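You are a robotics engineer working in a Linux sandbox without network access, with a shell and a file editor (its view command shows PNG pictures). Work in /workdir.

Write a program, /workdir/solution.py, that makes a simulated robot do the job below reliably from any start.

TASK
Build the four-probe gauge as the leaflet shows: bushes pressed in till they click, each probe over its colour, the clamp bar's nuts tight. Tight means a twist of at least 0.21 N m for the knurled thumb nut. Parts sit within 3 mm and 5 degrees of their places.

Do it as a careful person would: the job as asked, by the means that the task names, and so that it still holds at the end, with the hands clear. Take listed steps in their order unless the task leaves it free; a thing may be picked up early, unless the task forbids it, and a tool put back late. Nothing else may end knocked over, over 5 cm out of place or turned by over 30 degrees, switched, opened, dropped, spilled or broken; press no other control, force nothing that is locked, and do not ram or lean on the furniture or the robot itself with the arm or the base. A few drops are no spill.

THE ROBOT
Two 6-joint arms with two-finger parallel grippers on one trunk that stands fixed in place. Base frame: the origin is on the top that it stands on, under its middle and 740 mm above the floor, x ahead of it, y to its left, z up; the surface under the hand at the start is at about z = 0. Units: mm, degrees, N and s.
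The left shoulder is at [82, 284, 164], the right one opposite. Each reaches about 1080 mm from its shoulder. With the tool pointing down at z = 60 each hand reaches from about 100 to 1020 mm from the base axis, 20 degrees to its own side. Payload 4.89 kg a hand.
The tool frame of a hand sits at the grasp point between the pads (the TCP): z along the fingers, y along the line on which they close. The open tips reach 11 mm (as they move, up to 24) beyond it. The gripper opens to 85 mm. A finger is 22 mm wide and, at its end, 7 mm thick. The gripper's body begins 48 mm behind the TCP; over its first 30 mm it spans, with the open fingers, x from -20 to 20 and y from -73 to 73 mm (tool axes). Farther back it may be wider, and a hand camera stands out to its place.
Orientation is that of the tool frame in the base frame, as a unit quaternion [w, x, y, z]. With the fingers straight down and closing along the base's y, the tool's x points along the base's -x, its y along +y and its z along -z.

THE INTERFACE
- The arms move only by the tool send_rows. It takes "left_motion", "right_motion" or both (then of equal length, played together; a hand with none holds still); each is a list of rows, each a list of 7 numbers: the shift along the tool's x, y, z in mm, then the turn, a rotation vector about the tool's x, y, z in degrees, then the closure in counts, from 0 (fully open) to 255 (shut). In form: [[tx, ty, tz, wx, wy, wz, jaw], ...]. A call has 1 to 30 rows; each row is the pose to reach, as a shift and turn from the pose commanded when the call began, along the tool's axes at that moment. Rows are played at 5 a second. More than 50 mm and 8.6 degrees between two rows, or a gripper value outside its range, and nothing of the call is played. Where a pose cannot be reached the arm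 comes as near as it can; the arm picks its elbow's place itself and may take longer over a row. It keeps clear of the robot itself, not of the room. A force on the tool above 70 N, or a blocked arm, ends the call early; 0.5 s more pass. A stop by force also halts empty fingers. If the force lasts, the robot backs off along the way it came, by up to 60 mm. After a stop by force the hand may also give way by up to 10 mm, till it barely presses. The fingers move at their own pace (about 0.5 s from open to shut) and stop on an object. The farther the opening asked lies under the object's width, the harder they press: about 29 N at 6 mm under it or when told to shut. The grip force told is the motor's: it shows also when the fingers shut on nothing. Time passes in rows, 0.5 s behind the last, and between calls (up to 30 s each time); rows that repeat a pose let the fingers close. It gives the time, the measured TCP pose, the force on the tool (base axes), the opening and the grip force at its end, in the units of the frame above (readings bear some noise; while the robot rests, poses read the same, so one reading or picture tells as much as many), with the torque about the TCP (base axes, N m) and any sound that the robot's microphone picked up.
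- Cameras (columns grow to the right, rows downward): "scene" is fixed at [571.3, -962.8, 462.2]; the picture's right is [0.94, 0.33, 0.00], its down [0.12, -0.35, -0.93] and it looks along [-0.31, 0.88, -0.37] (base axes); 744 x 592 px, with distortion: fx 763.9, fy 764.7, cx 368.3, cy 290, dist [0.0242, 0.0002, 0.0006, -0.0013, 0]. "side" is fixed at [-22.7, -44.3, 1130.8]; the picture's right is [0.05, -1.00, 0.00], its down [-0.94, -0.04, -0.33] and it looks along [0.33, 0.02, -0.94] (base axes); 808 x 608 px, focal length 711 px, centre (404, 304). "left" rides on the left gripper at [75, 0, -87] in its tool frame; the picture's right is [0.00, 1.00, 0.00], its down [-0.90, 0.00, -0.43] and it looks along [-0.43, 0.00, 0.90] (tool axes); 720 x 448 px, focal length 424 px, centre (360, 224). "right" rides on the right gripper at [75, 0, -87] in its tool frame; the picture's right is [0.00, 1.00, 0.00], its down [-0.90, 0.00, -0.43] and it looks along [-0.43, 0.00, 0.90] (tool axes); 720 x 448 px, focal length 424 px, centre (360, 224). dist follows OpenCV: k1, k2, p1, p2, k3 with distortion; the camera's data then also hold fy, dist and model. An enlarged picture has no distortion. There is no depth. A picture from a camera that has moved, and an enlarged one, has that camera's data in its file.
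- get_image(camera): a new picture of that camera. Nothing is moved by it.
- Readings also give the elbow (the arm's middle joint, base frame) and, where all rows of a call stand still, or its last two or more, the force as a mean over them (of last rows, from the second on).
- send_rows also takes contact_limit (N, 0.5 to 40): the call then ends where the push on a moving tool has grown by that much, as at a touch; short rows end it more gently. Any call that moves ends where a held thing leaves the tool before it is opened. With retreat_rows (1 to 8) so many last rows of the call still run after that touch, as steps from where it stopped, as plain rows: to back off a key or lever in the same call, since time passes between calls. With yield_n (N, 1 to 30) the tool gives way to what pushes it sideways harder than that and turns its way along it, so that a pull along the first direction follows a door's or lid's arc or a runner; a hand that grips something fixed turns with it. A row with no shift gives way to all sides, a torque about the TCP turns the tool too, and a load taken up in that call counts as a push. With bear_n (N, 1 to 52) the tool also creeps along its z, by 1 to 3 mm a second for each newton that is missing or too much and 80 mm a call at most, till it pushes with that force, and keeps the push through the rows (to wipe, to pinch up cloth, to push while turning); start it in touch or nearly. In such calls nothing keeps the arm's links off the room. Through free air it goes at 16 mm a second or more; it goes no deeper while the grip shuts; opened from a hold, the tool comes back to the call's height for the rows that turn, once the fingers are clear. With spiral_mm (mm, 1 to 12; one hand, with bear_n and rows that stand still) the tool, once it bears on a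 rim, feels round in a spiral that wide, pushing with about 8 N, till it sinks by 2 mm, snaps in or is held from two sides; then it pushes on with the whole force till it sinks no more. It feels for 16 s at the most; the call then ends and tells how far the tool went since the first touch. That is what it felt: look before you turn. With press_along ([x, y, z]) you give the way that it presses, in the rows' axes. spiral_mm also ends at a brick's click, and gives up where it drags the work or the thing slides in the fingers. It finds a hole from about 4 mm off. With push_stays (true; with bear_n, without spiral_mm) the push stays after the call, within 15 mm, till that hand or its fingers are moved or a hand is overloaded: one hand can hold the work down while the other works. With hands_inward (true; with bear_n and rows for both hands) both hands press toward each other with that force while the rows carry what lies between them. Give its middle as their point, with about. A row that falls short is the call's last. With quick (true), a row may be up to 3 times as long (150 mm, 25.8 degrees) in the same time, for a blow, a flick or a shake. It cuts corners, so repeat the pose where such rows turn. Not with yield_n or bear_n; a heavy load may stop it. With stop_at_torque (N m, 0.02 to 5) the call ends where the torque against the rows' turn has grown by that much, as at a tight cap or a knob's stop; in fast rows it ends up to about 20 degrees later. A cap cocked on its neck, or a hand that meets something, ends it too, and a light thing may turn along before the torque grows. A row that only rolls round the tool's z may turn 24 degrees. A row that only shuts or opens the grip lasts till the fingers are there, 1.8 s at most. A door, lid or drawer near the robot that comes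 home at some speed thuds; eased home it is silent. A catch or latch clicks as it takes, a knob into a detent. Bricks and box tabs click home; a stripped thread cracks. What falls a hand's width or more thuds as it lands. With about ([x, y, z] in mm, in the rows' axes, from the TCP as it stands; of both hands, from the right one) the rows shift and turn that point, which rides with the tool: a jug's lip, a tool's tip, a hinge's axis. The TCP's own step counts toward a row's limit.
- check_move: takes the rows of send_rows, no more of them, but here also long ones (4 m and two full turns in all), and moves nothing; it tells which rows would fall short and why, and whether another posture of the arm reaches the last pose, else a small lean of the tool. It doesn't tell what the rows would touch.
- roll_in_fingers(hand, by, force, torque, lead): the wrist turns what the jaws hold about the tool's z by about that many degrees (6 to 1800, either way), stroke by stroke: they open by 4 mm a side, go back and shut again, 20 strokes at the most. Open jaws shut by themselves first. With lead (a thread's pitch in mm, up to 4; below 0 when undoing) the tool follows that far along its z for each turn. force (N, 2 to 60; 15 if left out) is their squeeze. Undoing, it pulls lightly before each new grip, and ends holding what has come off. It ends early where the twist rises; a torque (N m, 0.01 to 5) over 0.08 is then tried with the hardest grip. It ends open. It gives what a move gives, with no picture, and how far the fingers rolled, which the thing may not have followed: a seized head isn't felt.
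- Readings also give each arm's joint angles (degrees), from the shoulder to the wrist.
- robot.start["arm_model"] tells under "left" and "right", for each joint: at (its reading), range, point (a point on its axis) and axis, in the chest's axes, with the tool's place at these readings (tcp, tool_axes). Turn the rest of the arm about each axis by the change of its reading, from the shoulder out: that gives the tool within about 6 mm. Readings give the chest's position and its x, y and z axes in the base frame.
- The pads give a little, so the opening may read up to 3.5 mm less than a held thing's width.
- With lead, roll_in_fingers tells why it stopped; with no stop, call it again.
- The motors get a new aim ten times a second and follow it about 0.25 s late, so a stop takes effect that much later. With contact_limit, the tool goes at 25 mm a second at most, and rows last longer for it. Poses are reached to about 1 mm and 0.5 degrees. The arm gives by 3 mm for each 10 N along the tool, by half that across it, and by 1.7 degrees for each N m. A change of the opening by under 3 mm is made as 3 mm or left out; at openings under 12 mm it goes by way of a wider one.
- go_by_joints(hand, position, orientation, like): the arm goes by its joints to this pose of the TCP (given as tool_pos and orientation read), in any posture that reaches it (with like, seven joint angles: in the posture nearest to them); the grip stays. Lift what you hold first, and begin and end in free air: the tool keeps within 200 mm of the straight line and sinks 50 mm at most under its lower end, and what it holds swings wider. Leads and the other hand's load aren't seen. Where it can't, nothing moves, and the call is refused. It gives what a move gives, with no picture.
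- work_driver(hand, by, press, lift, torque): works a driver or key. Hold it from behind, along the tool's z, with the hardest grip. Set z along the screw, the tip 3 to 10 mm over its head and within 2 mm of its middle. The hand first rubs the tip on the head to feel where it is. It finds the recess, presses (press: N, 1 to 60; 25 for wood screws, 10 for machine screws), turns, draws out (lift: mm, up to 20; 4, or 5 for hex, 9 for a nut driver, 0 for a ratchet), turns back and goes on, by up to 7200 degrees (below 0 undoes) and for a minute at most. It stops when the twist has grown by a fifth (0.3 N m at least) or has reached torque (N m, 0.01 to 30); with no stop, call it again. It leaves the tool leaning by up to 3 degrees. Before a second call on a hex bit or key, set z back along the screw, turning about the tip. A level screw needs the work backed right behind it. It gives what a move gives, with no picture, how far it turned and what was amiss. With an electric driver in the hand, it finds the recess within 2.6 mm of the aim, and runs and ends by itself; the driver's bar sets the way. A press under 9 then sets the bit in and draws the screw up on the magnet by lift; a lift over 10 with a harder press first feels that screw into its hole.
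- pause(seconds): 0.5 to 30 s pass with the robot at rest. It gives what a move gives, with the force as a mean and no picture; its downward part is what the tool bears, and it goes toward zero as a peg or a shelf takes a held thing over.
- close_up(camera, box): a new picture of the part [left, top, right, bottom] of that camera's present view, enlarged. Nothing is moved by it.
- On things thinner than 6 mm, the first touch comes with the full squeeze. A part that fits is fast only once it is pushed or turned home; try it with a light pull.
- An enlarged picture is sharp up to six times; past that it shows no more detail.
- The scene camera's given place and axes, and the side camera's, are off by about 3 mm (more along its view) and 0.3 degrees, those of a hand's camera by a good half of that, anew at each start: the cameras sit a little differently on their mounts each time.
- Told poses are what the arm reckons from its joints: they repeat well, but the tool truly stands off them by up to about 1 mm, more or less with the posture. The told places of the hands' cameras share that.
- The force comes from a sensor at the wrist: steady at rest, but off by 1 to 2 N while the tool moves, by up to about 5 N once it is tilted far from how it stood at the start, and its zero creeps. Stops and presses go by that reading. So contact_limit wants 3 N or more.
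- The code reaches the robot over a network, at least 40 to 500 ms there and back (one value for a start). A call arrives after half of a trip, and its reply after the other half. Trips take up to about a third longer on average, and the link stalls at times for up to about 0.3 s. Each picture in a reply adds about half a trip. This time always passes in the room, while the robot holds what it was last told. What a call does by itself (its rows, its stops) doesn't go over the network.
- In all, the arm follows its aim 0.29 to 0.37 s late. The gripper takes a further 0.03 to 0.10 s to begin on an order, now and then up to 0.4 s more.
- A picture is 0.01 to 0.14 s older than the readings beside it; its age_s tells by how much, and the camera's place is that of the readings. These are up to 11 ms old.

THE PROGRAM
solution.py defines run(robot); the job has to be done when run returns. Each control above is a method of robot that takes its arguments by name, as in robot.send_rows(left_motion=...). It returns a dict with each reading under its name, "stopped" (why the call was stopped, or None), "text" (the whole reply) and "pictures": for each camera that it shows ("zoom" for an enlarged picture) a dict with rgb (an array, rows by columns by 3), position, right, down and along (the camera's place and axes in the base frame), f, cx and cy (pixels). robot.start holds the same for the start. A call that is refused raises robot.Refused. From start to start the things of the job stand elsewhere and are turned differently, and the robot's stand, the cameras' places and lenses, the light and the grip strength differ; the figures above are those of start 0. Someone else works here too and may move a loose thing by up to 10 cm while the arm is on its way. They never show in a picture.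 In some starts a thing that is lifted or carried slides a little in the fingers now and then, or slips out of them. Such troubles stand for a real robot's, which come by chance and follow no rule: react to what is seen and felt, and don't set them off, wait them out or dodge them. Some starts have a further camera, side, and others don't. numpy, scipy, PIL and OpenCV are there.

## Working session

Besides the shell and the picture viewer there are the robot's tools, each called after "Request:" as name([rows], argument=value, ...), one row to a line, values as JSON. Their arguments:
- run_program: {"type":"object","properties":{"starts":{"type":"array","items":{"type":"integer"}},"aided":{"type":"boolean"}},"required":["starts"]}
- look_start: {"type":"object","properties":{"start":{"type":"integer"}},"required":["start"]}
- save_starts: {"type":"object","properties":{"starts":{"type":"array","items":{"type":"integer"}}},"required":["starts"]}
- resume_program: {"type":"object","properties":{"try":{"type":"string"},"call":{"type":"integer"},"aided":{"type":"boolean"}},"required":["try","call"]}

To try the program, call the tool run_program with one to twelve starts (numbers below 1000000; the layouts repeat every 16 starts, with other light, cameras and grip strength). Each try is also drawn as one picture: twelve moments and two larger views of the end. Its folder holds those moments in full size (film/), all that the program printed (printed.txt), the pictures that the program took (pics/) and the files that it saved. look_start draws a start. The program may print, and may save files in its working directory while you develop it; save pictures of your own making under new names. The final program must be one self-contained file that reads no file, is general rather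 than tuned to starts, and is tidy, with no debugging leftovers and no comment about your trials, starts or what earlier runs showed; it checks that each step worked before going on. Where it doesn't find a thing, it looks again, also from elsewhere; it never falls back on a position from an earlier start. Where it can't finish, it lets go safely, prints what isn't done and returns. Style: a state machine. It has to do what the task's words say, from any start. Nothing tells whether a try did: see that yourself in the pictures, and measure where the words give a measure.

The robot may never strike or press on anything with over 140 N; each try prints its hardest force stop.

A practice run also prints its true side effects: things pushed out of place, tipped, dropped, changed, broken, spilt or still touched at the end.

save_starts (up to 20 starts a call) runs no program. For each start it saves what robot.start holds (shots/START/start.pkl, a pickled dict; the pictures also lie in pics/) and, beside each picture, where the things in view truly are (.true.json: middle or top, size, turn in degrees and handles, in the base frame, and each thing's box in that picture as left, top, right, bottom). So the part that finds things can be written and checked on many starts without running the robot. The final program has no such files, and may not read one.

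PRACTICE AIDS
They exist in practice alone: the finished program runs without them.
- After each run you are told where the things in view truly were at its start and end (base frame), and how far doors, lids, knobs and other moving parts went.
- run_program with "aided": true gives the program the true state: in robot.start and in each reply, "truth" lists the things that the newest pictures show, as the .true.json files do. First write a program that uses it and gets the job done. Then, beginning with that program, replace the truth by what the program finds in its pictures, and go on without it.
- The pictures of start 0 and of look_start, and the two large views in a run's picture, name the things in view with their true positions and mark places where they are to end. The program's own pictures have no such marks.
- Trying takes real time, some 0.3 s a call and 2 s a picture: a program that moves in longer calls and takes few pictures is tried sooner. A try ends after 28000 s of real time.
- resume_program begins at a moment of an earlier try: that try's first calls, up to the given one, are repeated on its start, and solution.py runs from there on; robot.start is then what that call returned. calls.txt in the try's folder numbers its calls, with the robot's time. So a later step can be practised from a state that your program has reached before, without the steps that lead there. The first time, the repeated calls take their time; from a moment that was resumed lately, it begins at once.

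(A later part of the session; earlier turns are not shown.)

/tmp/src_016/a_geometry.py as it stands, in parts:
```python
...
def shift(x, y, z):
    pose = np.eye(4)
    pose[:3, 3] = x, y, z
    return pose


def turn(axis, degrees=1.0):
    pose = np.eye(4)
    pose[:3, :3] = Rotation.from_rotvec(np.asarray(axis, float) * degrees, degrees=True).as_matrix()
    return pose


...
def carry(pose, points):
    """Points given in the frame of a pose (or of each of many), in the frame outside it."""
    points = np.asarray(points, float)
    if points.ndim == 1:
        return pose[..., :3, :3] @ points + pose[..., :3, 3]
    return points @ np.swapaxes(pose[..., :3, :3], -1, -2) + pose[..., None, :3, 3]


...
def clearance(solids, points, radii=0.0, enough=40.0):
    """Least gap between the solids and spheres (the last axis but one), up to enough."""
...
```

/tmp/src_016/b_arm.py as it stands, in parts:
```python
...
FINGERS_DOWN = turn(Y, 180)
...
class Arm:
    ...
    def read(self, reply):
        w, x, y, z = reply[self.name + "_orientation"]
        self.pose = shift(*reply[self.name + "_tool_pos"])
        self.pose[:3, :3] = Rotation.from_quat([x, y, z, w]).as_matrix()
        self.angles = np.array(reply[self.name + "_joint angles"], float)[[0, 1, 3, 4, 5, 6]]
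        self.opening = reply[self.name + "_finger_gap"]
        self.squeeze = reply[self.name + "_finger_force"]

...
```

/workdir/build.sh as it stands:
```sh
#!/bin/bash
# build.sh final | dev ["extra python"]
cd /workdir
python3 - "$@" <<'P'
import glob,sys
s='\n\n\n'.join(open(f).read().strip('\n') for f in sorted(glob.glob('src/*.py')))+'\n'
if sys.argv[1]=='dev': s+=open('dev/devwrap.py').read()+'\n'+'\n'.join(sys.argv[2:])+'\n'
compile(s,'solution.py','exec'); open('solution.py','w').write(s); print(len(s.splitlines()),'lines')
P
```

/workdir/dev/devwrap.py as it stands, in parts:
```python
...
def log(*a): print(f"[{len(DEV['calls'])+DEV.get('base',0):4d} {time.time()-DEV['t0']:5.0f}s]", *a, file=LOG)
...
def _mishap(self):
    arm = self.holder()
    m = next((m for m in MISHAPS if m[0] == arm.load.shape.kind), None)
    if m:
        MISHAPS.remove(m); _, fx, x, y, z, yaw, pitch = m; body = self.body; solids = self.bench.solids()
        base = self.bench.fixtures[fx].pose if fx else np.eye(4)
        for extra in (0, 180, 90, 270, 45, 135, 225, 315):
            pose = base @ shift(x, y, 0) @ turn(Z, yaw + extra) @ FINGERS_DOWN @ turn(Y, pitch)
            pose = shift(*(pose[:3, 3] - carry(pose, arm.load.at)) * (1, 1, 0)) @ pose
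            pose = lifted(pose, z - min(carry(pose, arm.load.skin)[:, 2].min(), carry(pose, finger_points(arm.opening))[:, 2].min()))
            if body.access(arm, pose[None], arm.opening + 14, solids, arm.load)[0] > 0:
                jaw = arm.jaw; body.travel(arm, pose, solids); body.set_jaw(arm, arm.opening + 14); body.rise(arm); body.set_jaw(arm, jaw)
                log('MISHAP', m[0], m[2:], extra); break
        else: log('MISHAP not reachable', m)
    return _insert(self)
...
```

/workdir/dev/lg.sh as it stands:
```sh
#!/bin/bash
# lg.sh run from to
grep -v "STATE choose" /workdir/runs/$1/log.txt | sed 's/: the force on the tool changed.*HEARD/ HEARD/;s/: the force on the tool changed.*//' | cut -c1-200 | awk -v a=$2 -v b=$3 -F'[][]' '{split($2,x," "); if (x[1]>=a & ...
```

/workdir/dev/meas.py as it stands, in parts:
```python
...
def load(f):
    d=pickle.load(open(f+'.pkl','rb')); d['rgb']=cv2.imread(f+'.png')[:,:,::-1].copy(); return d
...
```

```bash
cd /workdir && dev/lg.sh 017_start11 0 999 | cut -c1-190
```

```text
[ 393   827s] STATE pick clamp bar at +0 mm
[ 393   827s]       grasp 0.2s right cost 0.1 direct True w 50.0 open 63.0 tilt 0 lean 0 camside False at [-0.13  0.   36.62] tcp [ 342.86 -384.57   56.12]
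[ 396   833s]       fit pick q 0.91 moved [-0.  -0.1  0.6] 0.2deg clamp bar [ 342.7 -384.6   20.1] tilt 0 (err [0.7 0.4 0.1] true tilt 0)
[ 398   837s]     send_rows right {'contact_limit': 6} [342.6, -384.3, 55.6] F [0.7, -1.2, -0.4] gap 63.2 0.0  
[ 400   843s]     send_rows right {'contact_limit': 25} [342.3, -384.3, 95.7] F [0.8, -0.8, -2.6] gap 50.0 29.2  
[ 401   845s] STATE insert clamp bar at +0 mm
[ 403   853s]     send_rows right {} [317.6, -387.5, 201.2] F [0.6, -0.5, -0.6] gap 64.4 0.2  HEARD thud
[ 404   855s] MISHAP bar (0, 20, 165, 70, 0) 0
[ 405   857s] TROUBLE the clamp bar is not in the fingers
[ 405   857s] STATE recover clamp bar at +0 mm
[ 405   857s] STATE survey clamp bar at +0 mm
[ 430   891s]       fit refit q 0.77 moved [-1.   0.8  0.2] 0.2deg frame [312.  -70.5   0.2] tilt 0 (err [-1.   0.5  0.2] true tilt 0)
[ 430   892s]       fit refit q 0.63 moved [-0.5  0.5 -0.2] 0.0deg bush board [317.  179.5  -0.2] tilt 0 (err [-1.   0.5 -0.2] true tilt 0)
[ 430   892s]       fit refit q 0.57 moved [ 0.2  0.5 -0.4] 0.0deg bar board [ 297.6 -388.7   -0.4] tilt 0 (err [-0.4  0.3 -0.4] true tilt 0)
[ 430   892s]       fit refit q 0.90 moved [-0.2  0.  -0. ] 0.1deg leaflet [540.3 -92.4  -0. ] tilt 0
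[ 430   892s] STATE list_parts clamp bar at +0 mm
[ 430   896s]       part 0.82 nut [ 260.4 -482.4   14.4] tilt 2 (err [ 0.5 -0.4 -3.6] true tilt 0)
[ 430   897s]       part 0.60 nut [ 285.4 -402.4   18.3] tilt 7 (err [-0.6 -0.6  0.4] true tilt 0)
[ 430   898s] STATE examine clamp bar at +0 mm
[ 437   914s] STATE pick clamp bar at +0 mm
[ 437   914s]       grasp 0.1s right cost 0.2 direct True w 50.0 open 63.0 tilt 4 lean 1 camside False at [-0.46  0.   36.62] tcp [ 319.3  -390.56   51.57]
[ 440   919s]       fit pick q 0.87 moved [-0.   0.3  0.8] 0.2deg clamp bar [ 319.5 -387.9   15.8] tilt 4 (err [ 0.6 -0.  -0.2] true tilt 4)
[ 442   923s]     send_rows right {'contact_limit': 6} [318.9, -390.4, 51.1] F [0.8, -0.8, -0.4] gap 63.2 0.0  
[ 444   929s]     send_rows right {'contact_limit': 25} [318.8, -390.2, 91.3] F [0.6, -0.6, -2.7] gap 50.0 29.6  
[ 445   932s] STATE insert clamp bar at +0 mm
[ 445   932s] MISHAP not reachable ('bar', None, 440, -150, 15, 10, 55)
[ 448   940s]       fit refit q 0.66 moved [ 0.9 -0.8 -0. ] 0.3deg frame [312.9 -71.3  -0. ] tilt 0 (err [-0.1 -0.3 -0. ] true tilt 0)
[ 449   941s]       load [-0.2  -0.2  36.02] axis [ 0.04  0.   -1.  ] lean 2.0 [0.9] clamp bar [311.8 -70.5 157.6] tilt 1 (err [-0.4 -0.4 -0.4] true tilt 0)
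[ 451   943s]       fit refit q 0.67 moved [-0.2  0.  -0.1] 0.1deg frame [312.7 -71.2  -0.1] tilt 0 (err [-0.3 -0.2 -0.1] true tilt 0)
[ 452   944s]       load [-0.19 -0.18 36.01] axis [ 0.03  0.   -1.  ] lean 1.9 [0.86] clamp bar [312.5 -71.  143.6] tilt 0 (err [-0.5 -0.  -0.4] true tilt 1)
[ 454   949s]     send_rows right {'contact_limit': 7} [313.4, -71.1, 157.8] F [0.8, -0.8, -1.9] gap 50.0 29.7  
[ 455   952s]     send_rows right {'contact_limit': 10} [313.8, -71.4, 148.1] F [0.6, -1.1, -0.4] gap 50.0 28.8  
[ 458   955s] STATE confirm clamp bar at +0 mm
[ 460   957s]       fit refit q 0.76 moved [ 0.3 -0.1 -0.2] 0.1deg frame [313.  -71.4  -0.2] tilt 0 (err [-0.  -0.4 -0.2] true tilt 0)
[ 460   957s]       fit depth_in q 0.81 moved [-0.2 -0.   0.1] 0.3deg clamp bar [312.8 -71.4 112. ] tilt 0 (err [-0.3 -0.5 -0. ] true tilt 0)
```

```bash
cd /workdir && export OMP_NUM_THREADS=1 OPENBLAS_NUM_THREADS=1 && python - <<'EOF'
s=open('dev/devwrap.py').read()
s=s.replace("""        for extra in (0, 180, 90, 270, 45, 135, 225, 315):
            pose = base @ shift(x, y, 0) @ turn(Z, yaw + extra) @ FINGERS_DOWN @ turn(Y, pitch)
""","""        for k in range(600):
            extra = (0, 180)[k] if k < 2 else body.chance.uniform(0, 360); dx, dy = body.chance.normal(size=2) * k / 4
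            pose = base @ shift(x + dx, y + dy, 0) @ turn(Z, yaw + extra) @ FINGERS_DOWN @ turn(Y, pitch)
""").replace("solids, arm.load)[0] > 0:","solids, arm.load)[0] > 0 and clearance(solids, carry(pose, arm.load.skin)) > 3 and 170 < pose[0, 3] < 500 and abs(pose[1, 3]) < 430:")
s=s.replace("log('MISHAP', m[0], m[2:], extra)","log('MISHAP', m[0], m[2:], extra, pose[:3, 3])")
open('dev/devwrap.py','w').write(s)
EOF
./build.sh dev "RESUME='/workdir/runs/016_start11/state_0393_pick.pkl'" "MISHAPS += [('bar',BAR_BOARD,0,40,25,0,62),('bar',FRAME,20,-60,165,20,0),('bar',BAR_BOARD,40,60,165,100,25)]" "MOST_SETBACKS_PER_SLOT=12" "STOP=lambda job,name,r: job.bench.slots[8].done"
```

```text
2122 lines
```

Request:
resume_program(try="runs/016_start11", call=393, aided=true)

```text
start 11: the program ran to its end; ended at 2052 s after 529 calls; force stops 0; side effects: pg bar is still touched; picture: runs/018_start11/film.png
truly, at the start (base frame, mm): gauge frame middle [313.0, -71.0, 67.0], turned -90.0 degrees; red gauge probe middle [209.0, 166.0, 7.0], turned 5.0 degrees; yellow gauge probe middle [363.0, 251.0, 48.0], turned -90.0 degrees; green gauge probe middle [330.0, 257.0, 15.0], turned 169.0 degrees; blue gauge probe middle [363.0, 203.0, 45.0], turned -90.0 degrees; red clamp bar middle [342.0, -385.0, 37.0], turned -85.0 degrees; brass guide bush middle [220.0, 301.0, 9.0], turned -1.0 degrees; brass guide bush middle [377.0, 292.0, 13.0], turned -131.0 degrees; brass guide bush middle [323.0, 141.0, 21.0], turned 178.0 degrees; brass guide bush middle [242.0, 131.0, 21.0], turned 95.0 degrees; knurled thumb nut middle [289.0, -401.0, 16.0], turned 36.0 degrees; knurled thumb nut middle [260.0, -482.0, 16.0], turned -102.0 degrees; leaflet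 middle [539.0, -93.0, 133.0], turned -88.0 degrees; bush board middle [318.0, 179.0, 17.0], turned -90.0 degrees
truly, at the end (base frame, mm): gauge frame middle [313.0, -71.0, 67.0], turned -90.0 degrees; red gauge probe middle [313.0, -11.0, 68.0], turned -4.0 degrees; yellow gauge probe middle [313.0, -51.0, 59.0], turned -59.0 degrees; green gauge probe middle [313.0, -92.0, 65.0], turned -30.0 degrees; blue gauge probe middle [313.0, -131.0, 62.0], turned -125.0 degrees; red clamp bar middle [319.0, 610.0, 247.0], turned 180.0 degrees; brass guide bush middle [313.0, -131.0, 69.0], turned 126.0 degrees; brass guide bush middle [313.0, -11.0, 69.0], turned -124.0 degrees; brass guide bush middle [313.0, -91.0, 69.0], turned 106.0 degrees; brass guide bush middle [313.0, -51.0, 69.0], turned 32.0 degrees; knurled thumb nut middle [289.0, -401.0, 16.0], turned 36.0 degrees; knurled thumb nut middle [260.0, -482.0, 16.0], turned -102.0 degrees; white wiping cloth middle [254.0, -773.0, 18.0], its own corners [[295.0, -857.0, 1.0], [218.0, -820.0, 1.0], [207.0, -773.0, 1.0], [290.0, -643.0, 1.0]], 30% lying open; clamp bar board middle [298.0, -389.0, 10.0], turned -85.0 degrees
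insert: the clamp bar is not in the fingers
insert: the clamp bar is not in the fingers
pick: the clamp bar is not in the fingers
pick: the clamp bar is not in the fingers
pick: the clamp bar is not in the fingers
pick: the clamp bar is not in the fingers
pick: the clamp bar is not in the fingers
pick: the clamp bar is not in the fingers
pick: the clamp bar is not in the fingers
pick: the clamp bar is not in the fingers
pick: the clamp bar is not in the fingers
pick: the clamp bar is not in the fingers
pick: the clamp bar is not in the fingers
not done: clamp bar at +0 mm, nut at -102 mm, nut at +102 mm
calls 529, setbacks 13, real 868s
```

```bash
cd /workdir; ls; ls runs | tail; wc -l src/*.py; dev/lg.sh 018_start11 0 999 | head -150
```

```text
build.sh
dev
pics
runs
shots
solution.py
src
src_old
start0
v
015_start1
015_start5
015_start6
015_start7
016_start10
016_start11
016_start8
016_start9
017_start11
018_start11
  199 src/a_geometry.py
  168 src/b_arm.py
  156 src/c_models.py
  483 src/d_vision.py
  184 src/e_motion.py
  269 src/f_plan.py
  518 src/g_job.py
 1977 total
[ 393     0s] STATE pick clamp bar at +0 mm
[ 393     0s]       grasp 0.2s right cost 0.1 direct True w 50.0 open 63.0 tilt 0 lean 0 camside False at [-0.13  0.   36.62] tcp [ 342.86 -384.57   56.12]
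[ 396     5s]       fit pick q 0.92 moved [-0.3  0.1  0.6] 0.3deg clamp bar [ 342.5 -384.4   20. ] tilt 0 (err [0.5 0.6 0. ] true tilt 0)
[ 398     9s]     send_rows right {'contact_limit': 6} [342.6, -384.1, 55.7] F [0.4, -1.3, -0.7] gap 63.2 0.0  
[ 400    14s]     send_rows right {'contact_limit': 25} [342.4, -384.1, 95.9] F [1.0, -0.8, -2.6] gap 50.0 29.3  
[ 401    16s] STATE insert clamp bar at +0 mm
[ 407    47s] MISHAP bar (0, 40, 25, 0, 62) 158.8157765170467 [ 344.99 -354.68   54.2 ]
[ 408    53s] TROUBLE the clamp bar is not in the fingers
[ 408    53s] STATE recover clamp bar at +0 mm
[ 408    53s] STATE survey clamp bar at +0 mm
[ 433    86s]       fit refit q 0.76 moved [-0.8  0.7  0.3] 0.2deg frame [312.2 -70.5   0.3] tilt 0 (err [-0.8  0.5  0.3] true tilt 0)
[ 433    87s]       fit refit q 0.63 moved [-0.3  0.6 -0.1] 0.0deg bush board [317.3 179.6  -0.1] tilt 0 (err [-0.7  0.6 -0.1] true tilt 0)
[ 433    87s]       fit refit q 0.62 moved [ 0.1  0.8 -0.3] 0.1deg bar board [ 297.5 -388.5   -0.3] tilt 0 (err [-0.5  0.5 -0.3] true tilt 0)
[ 433    88s]       fit refit q 0.88 moved [-0. -0. -0.] 0.1deg leaflet [540.5 -92.4  -0. ] tilt 0
[ 433    88s] STATE list_parts clamp bar at +0 mm
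[ 433    91s]       part 0.81 nut [ 260.3 -482.    14.4] tilt 2 (err [ 0.4 -0.  -3.6] true tilt 0)
[ 433    91s]       part 0.62 nut [ 288.5 -400.3   17.6] tilt 2 (err [-0.4  0.7 -0.4] true tilt 0)
[ 433    92s] STATE examine clamp bar at +0 mm
[ 440   107s] STATE pick clamp bar at +0 mm
[ 440   114s]       grasp 6.6s right cost 9.1 direct False w 50.0 open 63.0 tilt 60 lean 35 camside True at [ 9.99  0.   33.86] tcp [ 344.95 -353.26   29.22]
[ 444   124s]       fit pick q 0.68 moved [ 0.1 -0.2  0.3] 0.8deg clamp bar [ 335.7 -386.5   21.2] tilt 94 (err [ 0.3 -0.2  0. ] true tilt 94)
[ 446   128s]     send_rows right {'contact_limit': 6} [345.4, -353.1, 29.3] F [0.6, 0.0, 0.3] gap 63.2 0.0  
[ 448   132s]     send_rows right {'contact_limit': 25} [345.6, -353.6, 68.9] F [0.5, 0.0, -2.3] gap 50.0 29.5  
[ 449   134s] STATE lay_out clamp bar at +0 mm
[ 452   147s]     send_rows right {'contact_limit': 5} [140.0, -130.5, 34.9] F [0.1, -0.4, -1.1] gap 50.0 29.7  
[ 455   151s] STATE examine clamp bar at +0 mm
[ 461   163s] STATE pick clamp bar at +0 mm
[ 461   163s]       grasp 0.0s right cost 0.2 direct True w 50.0 open 63.0 tilt 0 lean 0 camside True at [ 0.03  0.   36.62] tcp [ 150.2  -129.85   36.05]
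[ 464   169s]       fit pick q 0.94 moved [-0.2  0.1  0.7] 0.0deg clamp bar [ 149.9 -129.8    0.1] tilt 0 (err [-0.   0.2  0.1] true tilt 0)
[ 466   173s]     send_rows right {'contact_limit': 6} [149.7, -129.6, 36.0] F [0.7, -0.9, -0.1] gap 63.2 0.0  
[ 468   178s]     send_rows right {'contact_limit': 25} [149.3, -129.9, 76.2] F [0.9, -1.2, -2.2] gap 50.0 29.5  
[ 469   180s] STATE insert clamp bar at +0 mm
[ 472   189s] MISHAP bar (20, -60, 165, 20, 0) 0 [372.3  -50.83 201.14]
[ 473   192s] TROUBLE the clamp bar is not in the fingers
[ 473   192s] STATE recover clamp bar at +0 mm
[ 473   192s] STATE survey clamp bar at +0 mm
[ 499   224s]       fit refit q 0.70 moved [-0.1  0.2  0.4] 0.0deg frame [312.1 -70.4   0.4] tilt 0 (err [-0.9  0.6  0.4] true tilt 0)
[ 499   225s]       fit refit q 0.62 moved [-0.1  0.  -0.3] 0.0deg bush board [317.2 179.6  -0.3] tilt 0 (err [-0.8  0.6 -0.3] true tilt 0)
[ 499   225s]       fit refit q 0.61 moved [-0.2 -0.2 -0.4] 0.1deg bar board [ 297.3 -388.6   -0.4] tilt 0 (err [-0.7  0.4 -0.4] true tilt 0)
[ 499   225s]       fit refit q 0.88 moved [ 3.4  0.1 -0. ] 0.7deg leaflet [544.  -92.3  -0. ] tilt 0
[ 499   225s] STATE list_parts clamp bar at +0 mm
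[ 499   227s]       part 0.79 nut [ 260.2 -482.2   14.4] tilt 2 (err [ 0.2 -0.2 -3.6] true tilt 0)
[ 499   227s]       part 0.60 nut [ 288.7 -400.6   20.1] tilt 145 (err [0.8 0.2 5.7] true tilt 0)
[ 499   228s] STATE examine clamp bar at +0 mm
[ 507   244s] STATE pick clamp bar at +0 mm
[ 507   246s]       grasp 1.8s right cost 8.1 direct False w 20.0 open 33.0 tilt 31 lean 3 camside True at [ 1.06  0.   39.96] tcp [368.88 -29.87  97.12]
[ 510   251s]       fit pick q 0.76 moved [ 0.1 -0.7 -0.1] 1.0deg clamp bar [358.2 -49.5  63.4] tilt 34 (err [-0.2 -0.1 -0.5] true tilt 34)
[ 512   254s]     send_rows right {'contact_limit': 6} [369.2, -30.4, 96.8] F [1.2, -0.4, -0.6] gap 33.2 0.0  
[ 513   256s] TROUBLE the clamp bar is not in the fingers
[ 513   256s] STATE recover clamp bar at +0 mm
[ 515   261s]     send_rows right {'contact_limit': 25} [368.6, -30.8, 186.4] F [1.1, -0.7, -1.1] gap 27.6 0.1  
[ 515   261s] STATE survey clamp bar at +0 mm
[ 540   288s]       fit refit q 0.72 moved [ 0.1 -0.2  0.3] 0.1deg frame [312.2 -70.6   0.3] tilt 0 (err [-0.8  0.4  0.3] true tilt 0)
[ 540   288s]       fit refit q 0.61 moved [ 0.  -0.2 -0.3] 0.0deg bush board [317.2 179.4  -0.3] tilt 0 (err [-0.8  0.4 -0.3] true tilt 0)
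[ 540   289s]       fit refit q 0.62 moved [ 0.2 -0.2 -0.4] 0.0deg bar board [ 297.5 -388.8   -0.4] tilt 0 (err [-0.5  0.2 -0.4] true tilt 0)
[ 540   289s]       fit refit q 0.90 moved [ 0.2 -0.1 -0.1] 0.0deg leaflet [544.2 -92.4  -0.1] tilt 0
[ 540   289s] STATE list_parts clamp bar at +0 mm
[ 540   291s]       part 0.82 nut [ 260.1 -482.3   14.8] tilt 2 (err [ 0.1 -0.3 -3.2] true tilt 0)
[ 540   291s]       part 0.61 nut [ 288.5 -400.9   19.9] tilt 146 (err [ 0.6 -0.2  5.5] true tilt 0)
[ 540   292s]       part 0.27 nut [350.2 -47.5  97.7] tilt 164 (err [ 60.7 353.4  83.6] true tilt 0)
[ 540   292s] STATE examine clamp bar at +0 mm
[ 548   306s] STATE pick clamp bar at +0 mm
[ 548   307s]       grasp 0.7s left cost 8.1 direct False w 20.0 open 33.0 tilt 7 lean 33 camside False at [-11.34   0.    33.67] tcp [363.79 -37.16  96.64]
[ 552   314s]       fit pick q 0.57 moved [-0.3 -0.6  0.1] 0.3deg clamp bar [357.9 -48.4  63.3] tilt 33 (err [-0.6 -0.8 -0.5] true tilt 33)
[ 554   318s]     send_rows left {'contact_limit': 6} [364.1, -37.7, 96.5] F [-0.1, 0.3, 1.4] gap 32.8 0.1  
[ 555   320s] TROUBLE the clamp bar is not in the fingers
[ 555   320s] STATE recover clamp bar at +0 mm
[ 557   324s]     send_rows left {'contact_limit': 25} [363.6, -37.8, 183.8] F [-0.3, 0.9, 1.0] gap 27.2 0.0  
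[ 557   324s] STATE survey clamp bar at +0 mm
[ 582   350s]       fit refit q 0.72 moved [-0.2  0.1  0.3] 0.0deg frame [312.  -70.5   0.3] tilt 0 (err [-1.   0.5  0.3] true tilt 0)
[ 582   350s]       fit refit q 0.62 moved [-0.2  0.2 -0.2] 0.0deg bush board [317.  179.6  -0.2] tilt 0
[ 582   350s]       fit refit q 0.63 moved [-0.1 -0.1 -0.4] 0.1deg bar board [ 297.4 -388.9   -0.4] tilt 0 (err [-0.6  0.1 -0.4] true tilt 0)
[ 582   350s]       fit refit q 0.89 moved [-0.   0.  -0.1] 0.1deg leaflet [544.1 -92.4  -0.1] tilt 0
[ 582   350s] STATE list_parts clamp bar at +0 mm
[ 582   352s]       part 0.82 nut [ 260.2 -482.5   13.6] tilt 1 (err [ 0.2 -0.5 -4.4] true tilt 0)
[ 582   353s]       part 0.71 nut [ 288.4 -400.6   17.8] tilt 4 (err [-0.6  0.6 -0.2] true tilt 0)
[ 582   353s]       part 0.26 nut [350.7 -47.6  97.2] tilt 160 (err [ 61.  353.4  83.1] true tilt 0)
[ 582   353s] STATE examine clamp bar at +0 mm
[ 588   365s] STATE pick clamp bar at +0 mm
[ 588   365s]       grasp 0.6s right cost 7.4 direct False w 20.0 open 33.0 tilt 21 lean 13 camside True at [ 4.62  0.   38.47] tcp [369.21 -33.88  97.56]
[ 591   370s]       fit pick q 0.72 moved [ 0.4 -0.2 -0.1] 0.9deg clamp bar [358.9 -48.3  63. ] tilt 33 (err [-0.4  0.1 -0.8] true tilt 33)
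[ 593   374s]     send_rows right {'contact_limit': 6} [369.4, -34.2, 97.6] F [1.2, -0.1, -0.8] gap 33.6 0.0  
[ 594   376s] TROUBLE the clamp bar is not in the fingers
[ 594   376s] STATE recover clamp bar at +0 mm
[ 596   380s]     send_rows right {'contact_limit': 25} [368.9, -34.5, 186.4] F [1.2, -0.8, -1.2] gap 27.6 0.1  
[ 596   380s] STATE survey clamp bar at +0 mm
[ 621   405s]       fit refit q 0.73 moved [0.1 0.  0.4] 0.0deg frame [312.1 -70.5   0.4] tilt 0 (err [-0.9  0.5  0.4] true tilt 0)
[ 621   406s]       fit refit q 0.61 moved [ 0.  -0.1 -0.3] 0.1deg bush board [317.  179.6  -0.3] tilt 0 (err [-1.   0.6 -0.3] true tilt 0)
[ 621   406s]       fit refit q 0.62 moved [-0.   0.3 -0.3] 0.1deg bar board [ 297.4 -388.7   -0.3] tilt 0 (err [-0.6  0.3 -0.3] true tilt 0)
[ 621   406s]       fit refit q 0.88 moved [ 0.4  0.  -0.1] 0.0deg leaflet [544.5 -92.4  -0.1] tilt 0
[ 621   406s] STATE list_parts clamp bar at +0 mm
[ 621   408s]       part 0.82 nut [ 259.7 -482.1   17.5] tilt 1 (err [-0.3 -0.1 -0.5] true tilt 0)
[ 621   408s]       part 0.70 nut [ 288.4 -400.3   17.9] tilt 4 (err [-0.5  0.8 -0.1] true tilt 0)
[ 621   409s] STATE examine clamp bar at +0 mm
[ 629   424s] STATE pick clamp bar at +0 mm
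[ 629   425s]       grasp 1.4s right cost 8.3 direct False w 20.0 open 33.0 tilt 30 lean 3 camside True at [ 1.01  0.   39.97] tcp [372.19 -32.31  97.13]
[ 632   429s]       fit pick q 0.74 moved [-0.  -0.5 -0.2] 1.0deg clamp bar [358.7 -48.9  62.9] tilt 33 (err [-0.6 -0.6 -0.8] true tilt 33)
[ 634   433s]     send_rows right {'contact_limit': 6} [372.1, -33.2, 97.4] F [0.8, 0.0, -1.0] gap 33.6 0.0  
[ 635   435s] TROUBLE the clamp bar is not in the fingers
[ 635   435s] STATE recover clamp bar at +0 mm
[ 637   440s]     send_rows right {'contact_limit': 25} [372.3, -33.1, 185.9] F [0.9, 0.1, -1.2] gap 27.6 0.0  
[ 637   440s] STATE survey clamp bar at +0 mm
[ 662   469s]       fit refit q 0.71 moved [ 0.1 -0.2  0.2] 0.1deg frame [312.2 -70.7   0.2] tilt 0 (err [-0.8  0.3  0.2] true tilt 0)
[ 662   469s]       fit refit q 0.61 moved [ 0.2 -0.1 -0.3] 0.0deg bush board [317.2 179.5  -0.3] tilt 0 (err [-0.8  0.5 -0.3] true tilt 0)
[ 662   469s]       fit refit q 0.63 moved [-0.1 -0.2 -0.3] 0.0deg bar board [ 297.3 -388.9   -0.3] tilt 0 (err [-0.7  0.1 -0.3] true tilt 0)
[ 662   469s]       fit refit q 0.90 moved [ 0.1 -0.3 -0. ] 0.1deg leaflet [544.7 -92.7  -0. ] tilt 0
[ 662   469s] STATE list_parts clamp bar at +0 mm
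[ 662   471s]       part 0.83 nut [ 260.  -482.7   13.7] tilt 2 (err [ 0.  -0.6 -4.3] true tilt 0)
[ 662   472s]       part 0.72 nut [ 288.3 -400.3   18. ] tilt 4 (err [-0.6  0.8  0. ] true tilt 0)
[ 662   472s] STATE examine clamp bar at +0 mm
[ 669   486s] STATE pick clamp bar at +0 mm
[ 669   487s]       grasp 0.6s right cost 8.0 direct False w 20.0 open 33.0 tilt 21 lean 13 camside True at [ 4.62  0.   38.47] tcp [370.04 -34.81  97.5 ]
[ 672   492s]       fit pick q 0.71 moved [ 0.5  0.2 -0.1] 1.0deg clamp bar [359.4 -48.5  62.9] tilt 33 (err [ 0.3  0.8 -0.9] true tilt 33)
[ 674   496s]     send_rows right {'contact_limit': 6} [370.2, -34.3, 97.8] F [0.6, -0.3, -0.7] gap 32.8 0.0  
[ 675   500s] TROUBLE the clamp bar is not in the fingers
[ 675   500s] STATE recover clamp bar at +0 mm
[ 677   506s]     send_rows right {'contact_limit': 25} [370.6, -34.6, 185.8] F [0.8, 0.2, -1.6] gap 27.2 0.0  
[ 677   506s] STATE survey clamp bar at +0 mm
[ 702   533s]       fit refit q 0.72 moved [-0.   0.1  0.3] 0.1deg frame [312.2 -70.6   0.3] tilt 0 (err [-0.8  0.4  0.3] true tilt 0)
[ 702   533s]       fit refit q 0.61 moved [-0.1 -0.  -0.2] 0.0deg bush board [317.1 179.5  -0.2] tilt 0 (err [-0.9  0.5 -0.2] true tilt 0)
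[ 702   534s]       fit refit q 0.61 moved [ 0.3 -0.  -0.3] 0.0deg bar board [ 297.6 -388.9   -0.3] tilt 0 (err [-0.4  0.1 -0.3] true tilt 0)
[ 702   534s]       fit refit q 0.88 moved [ 0.1  0.1 -0.1] 0.1deg leaflet [544.7 -92.6  -0.1] tilt 0
[ 702   534s] STATE list_parts clamp bar at +0 mm
[ 702   536s]       part 0.81 nut [ 260.2 -482.5   14.3] tilt 2 (err [ 0.2 -0.5 -3.7] true tilt 0)
[ 702   536s]       part 0.55 nut [ 289.  -400.9   20.1] tilt 145 (err [ 1.2 -0.1  5.8] true tilt 0)
[ 702   537s] STATE examine clamp bar at +0 mm
[ 709   549s] STATE pick clamp bar at +0 mm
[ 709   551s]       grasp 1.2s left cost 8.3 direct False w 20.0 open 33.0 tilt 30 lean 3 camside True at [ 0.97  0.   39.97] tcp [372.72 -32.36  97.16]
[ 714   560s]       fit pick q 0.67 moved [-0.5  0.3 -0.3] 0.5deg clamp bar [358.7 -48.1  62.8] tilt 33 (err [-0.4 -0.  -0.9] true tilt 33)
[ 716   563s]     send_rows left {'contact_limit': 6} [372.3, -31.6, 97.3] F [0.6, 0.9, 0.5] gap 33.2 0.1  
[ 717   565s] TROUBLE the clamp bar is not in the fingers
[ 717   565s] STATE recover clamp bar at +0 mm
[ 719   569s]     send_rows left {'contact_limit': 25} [372.5, -31.3, 186.1] F [1.2, 1.2, 0.1] gap 27.6 0.1  
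[ 719   569s] STATE survey clamp bar at +0 mm
[ 744   594s]       fit refit q 0.70 moved [ 0.  -0.1  0.3] 0.0deg frame [312.2 -70.6   0.3] tilt 0 (err [-0.8  0.4  0.3] true tilt 0)
[ 744   594s]       fit refit q 0.62 moved [ 0.1 -0.1 -0.2] 0.0deg bush board [317.2 179.4  -0.2] tilt 0
[ 744   594s]       fit refit q 0.62 moved [-0.1  0.  -0.2] 0.0deg bar board [ 297.5 -388.8   -0.2] tilt 0 (err [-0.5  0.2 -0.2] true tilt 0)
[ 744   594s]       fit refit q 0.89 moved [ 0.  -0.  -0.1] 0.0deg leaflet [544.7 -92.6  -0.1] tilt 0
[ 744   594s] STATE list_parts clamp bar at +0 mm
[ 744   596s]       part 0.82 nut [ 260.1 -482.5   13.8] tilt 2 (err [ 0.2 -0.5 -4.2] true tilt 0)
[ 744   597s]       part 0.54 nut [ 289.5 -401.    20.2] tilt 146 (err [ 1.6 -0.3  5.9] true tilt 0)
[ 744   598s]       part 0.26 nut [351.  -48.9  99.9] tilt 167 (err [ 61.6 351.8  85.9] true tilt 0)
[ 744   598s] STATE examine clamp bar at +0 mm
[ 750   608s] STATE pick clamp bar at +0 mm
[ 750   609s]       grasp 0.7s right cost 7.9 direct False w 20.0 open 33.0 tilt 40 lean 7 camside False at [-2.72 -0.   38.81] tcp [374.39 -30.38  94.21]
[ 753   614s]       fit pick q 0.74 moved [ 0.  -0.5 -0.1] 1.4deg clamp bar [359.1 -48.1  62.7] tilt 33 (err [-0.2  0.1  0. ] true tilt 33)
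[ 755   617s]     send_rows right {'contact_limit': 6} [374.3, -31.6, 94.3] F [1.7, -0.3, -1.6] gap 33.2 0.0  
[ 756   619s] TROUBLE the clamp bar is not in the fingers
[ 756   619s] STATE recover clamp bar at +0 mm
[ 758   622s]     send_rows right {'contact_limit': 25} [374.3, -31.3, 184.5] F [1.6, 0.1, -2.1] gap 27.6 0.1  
```

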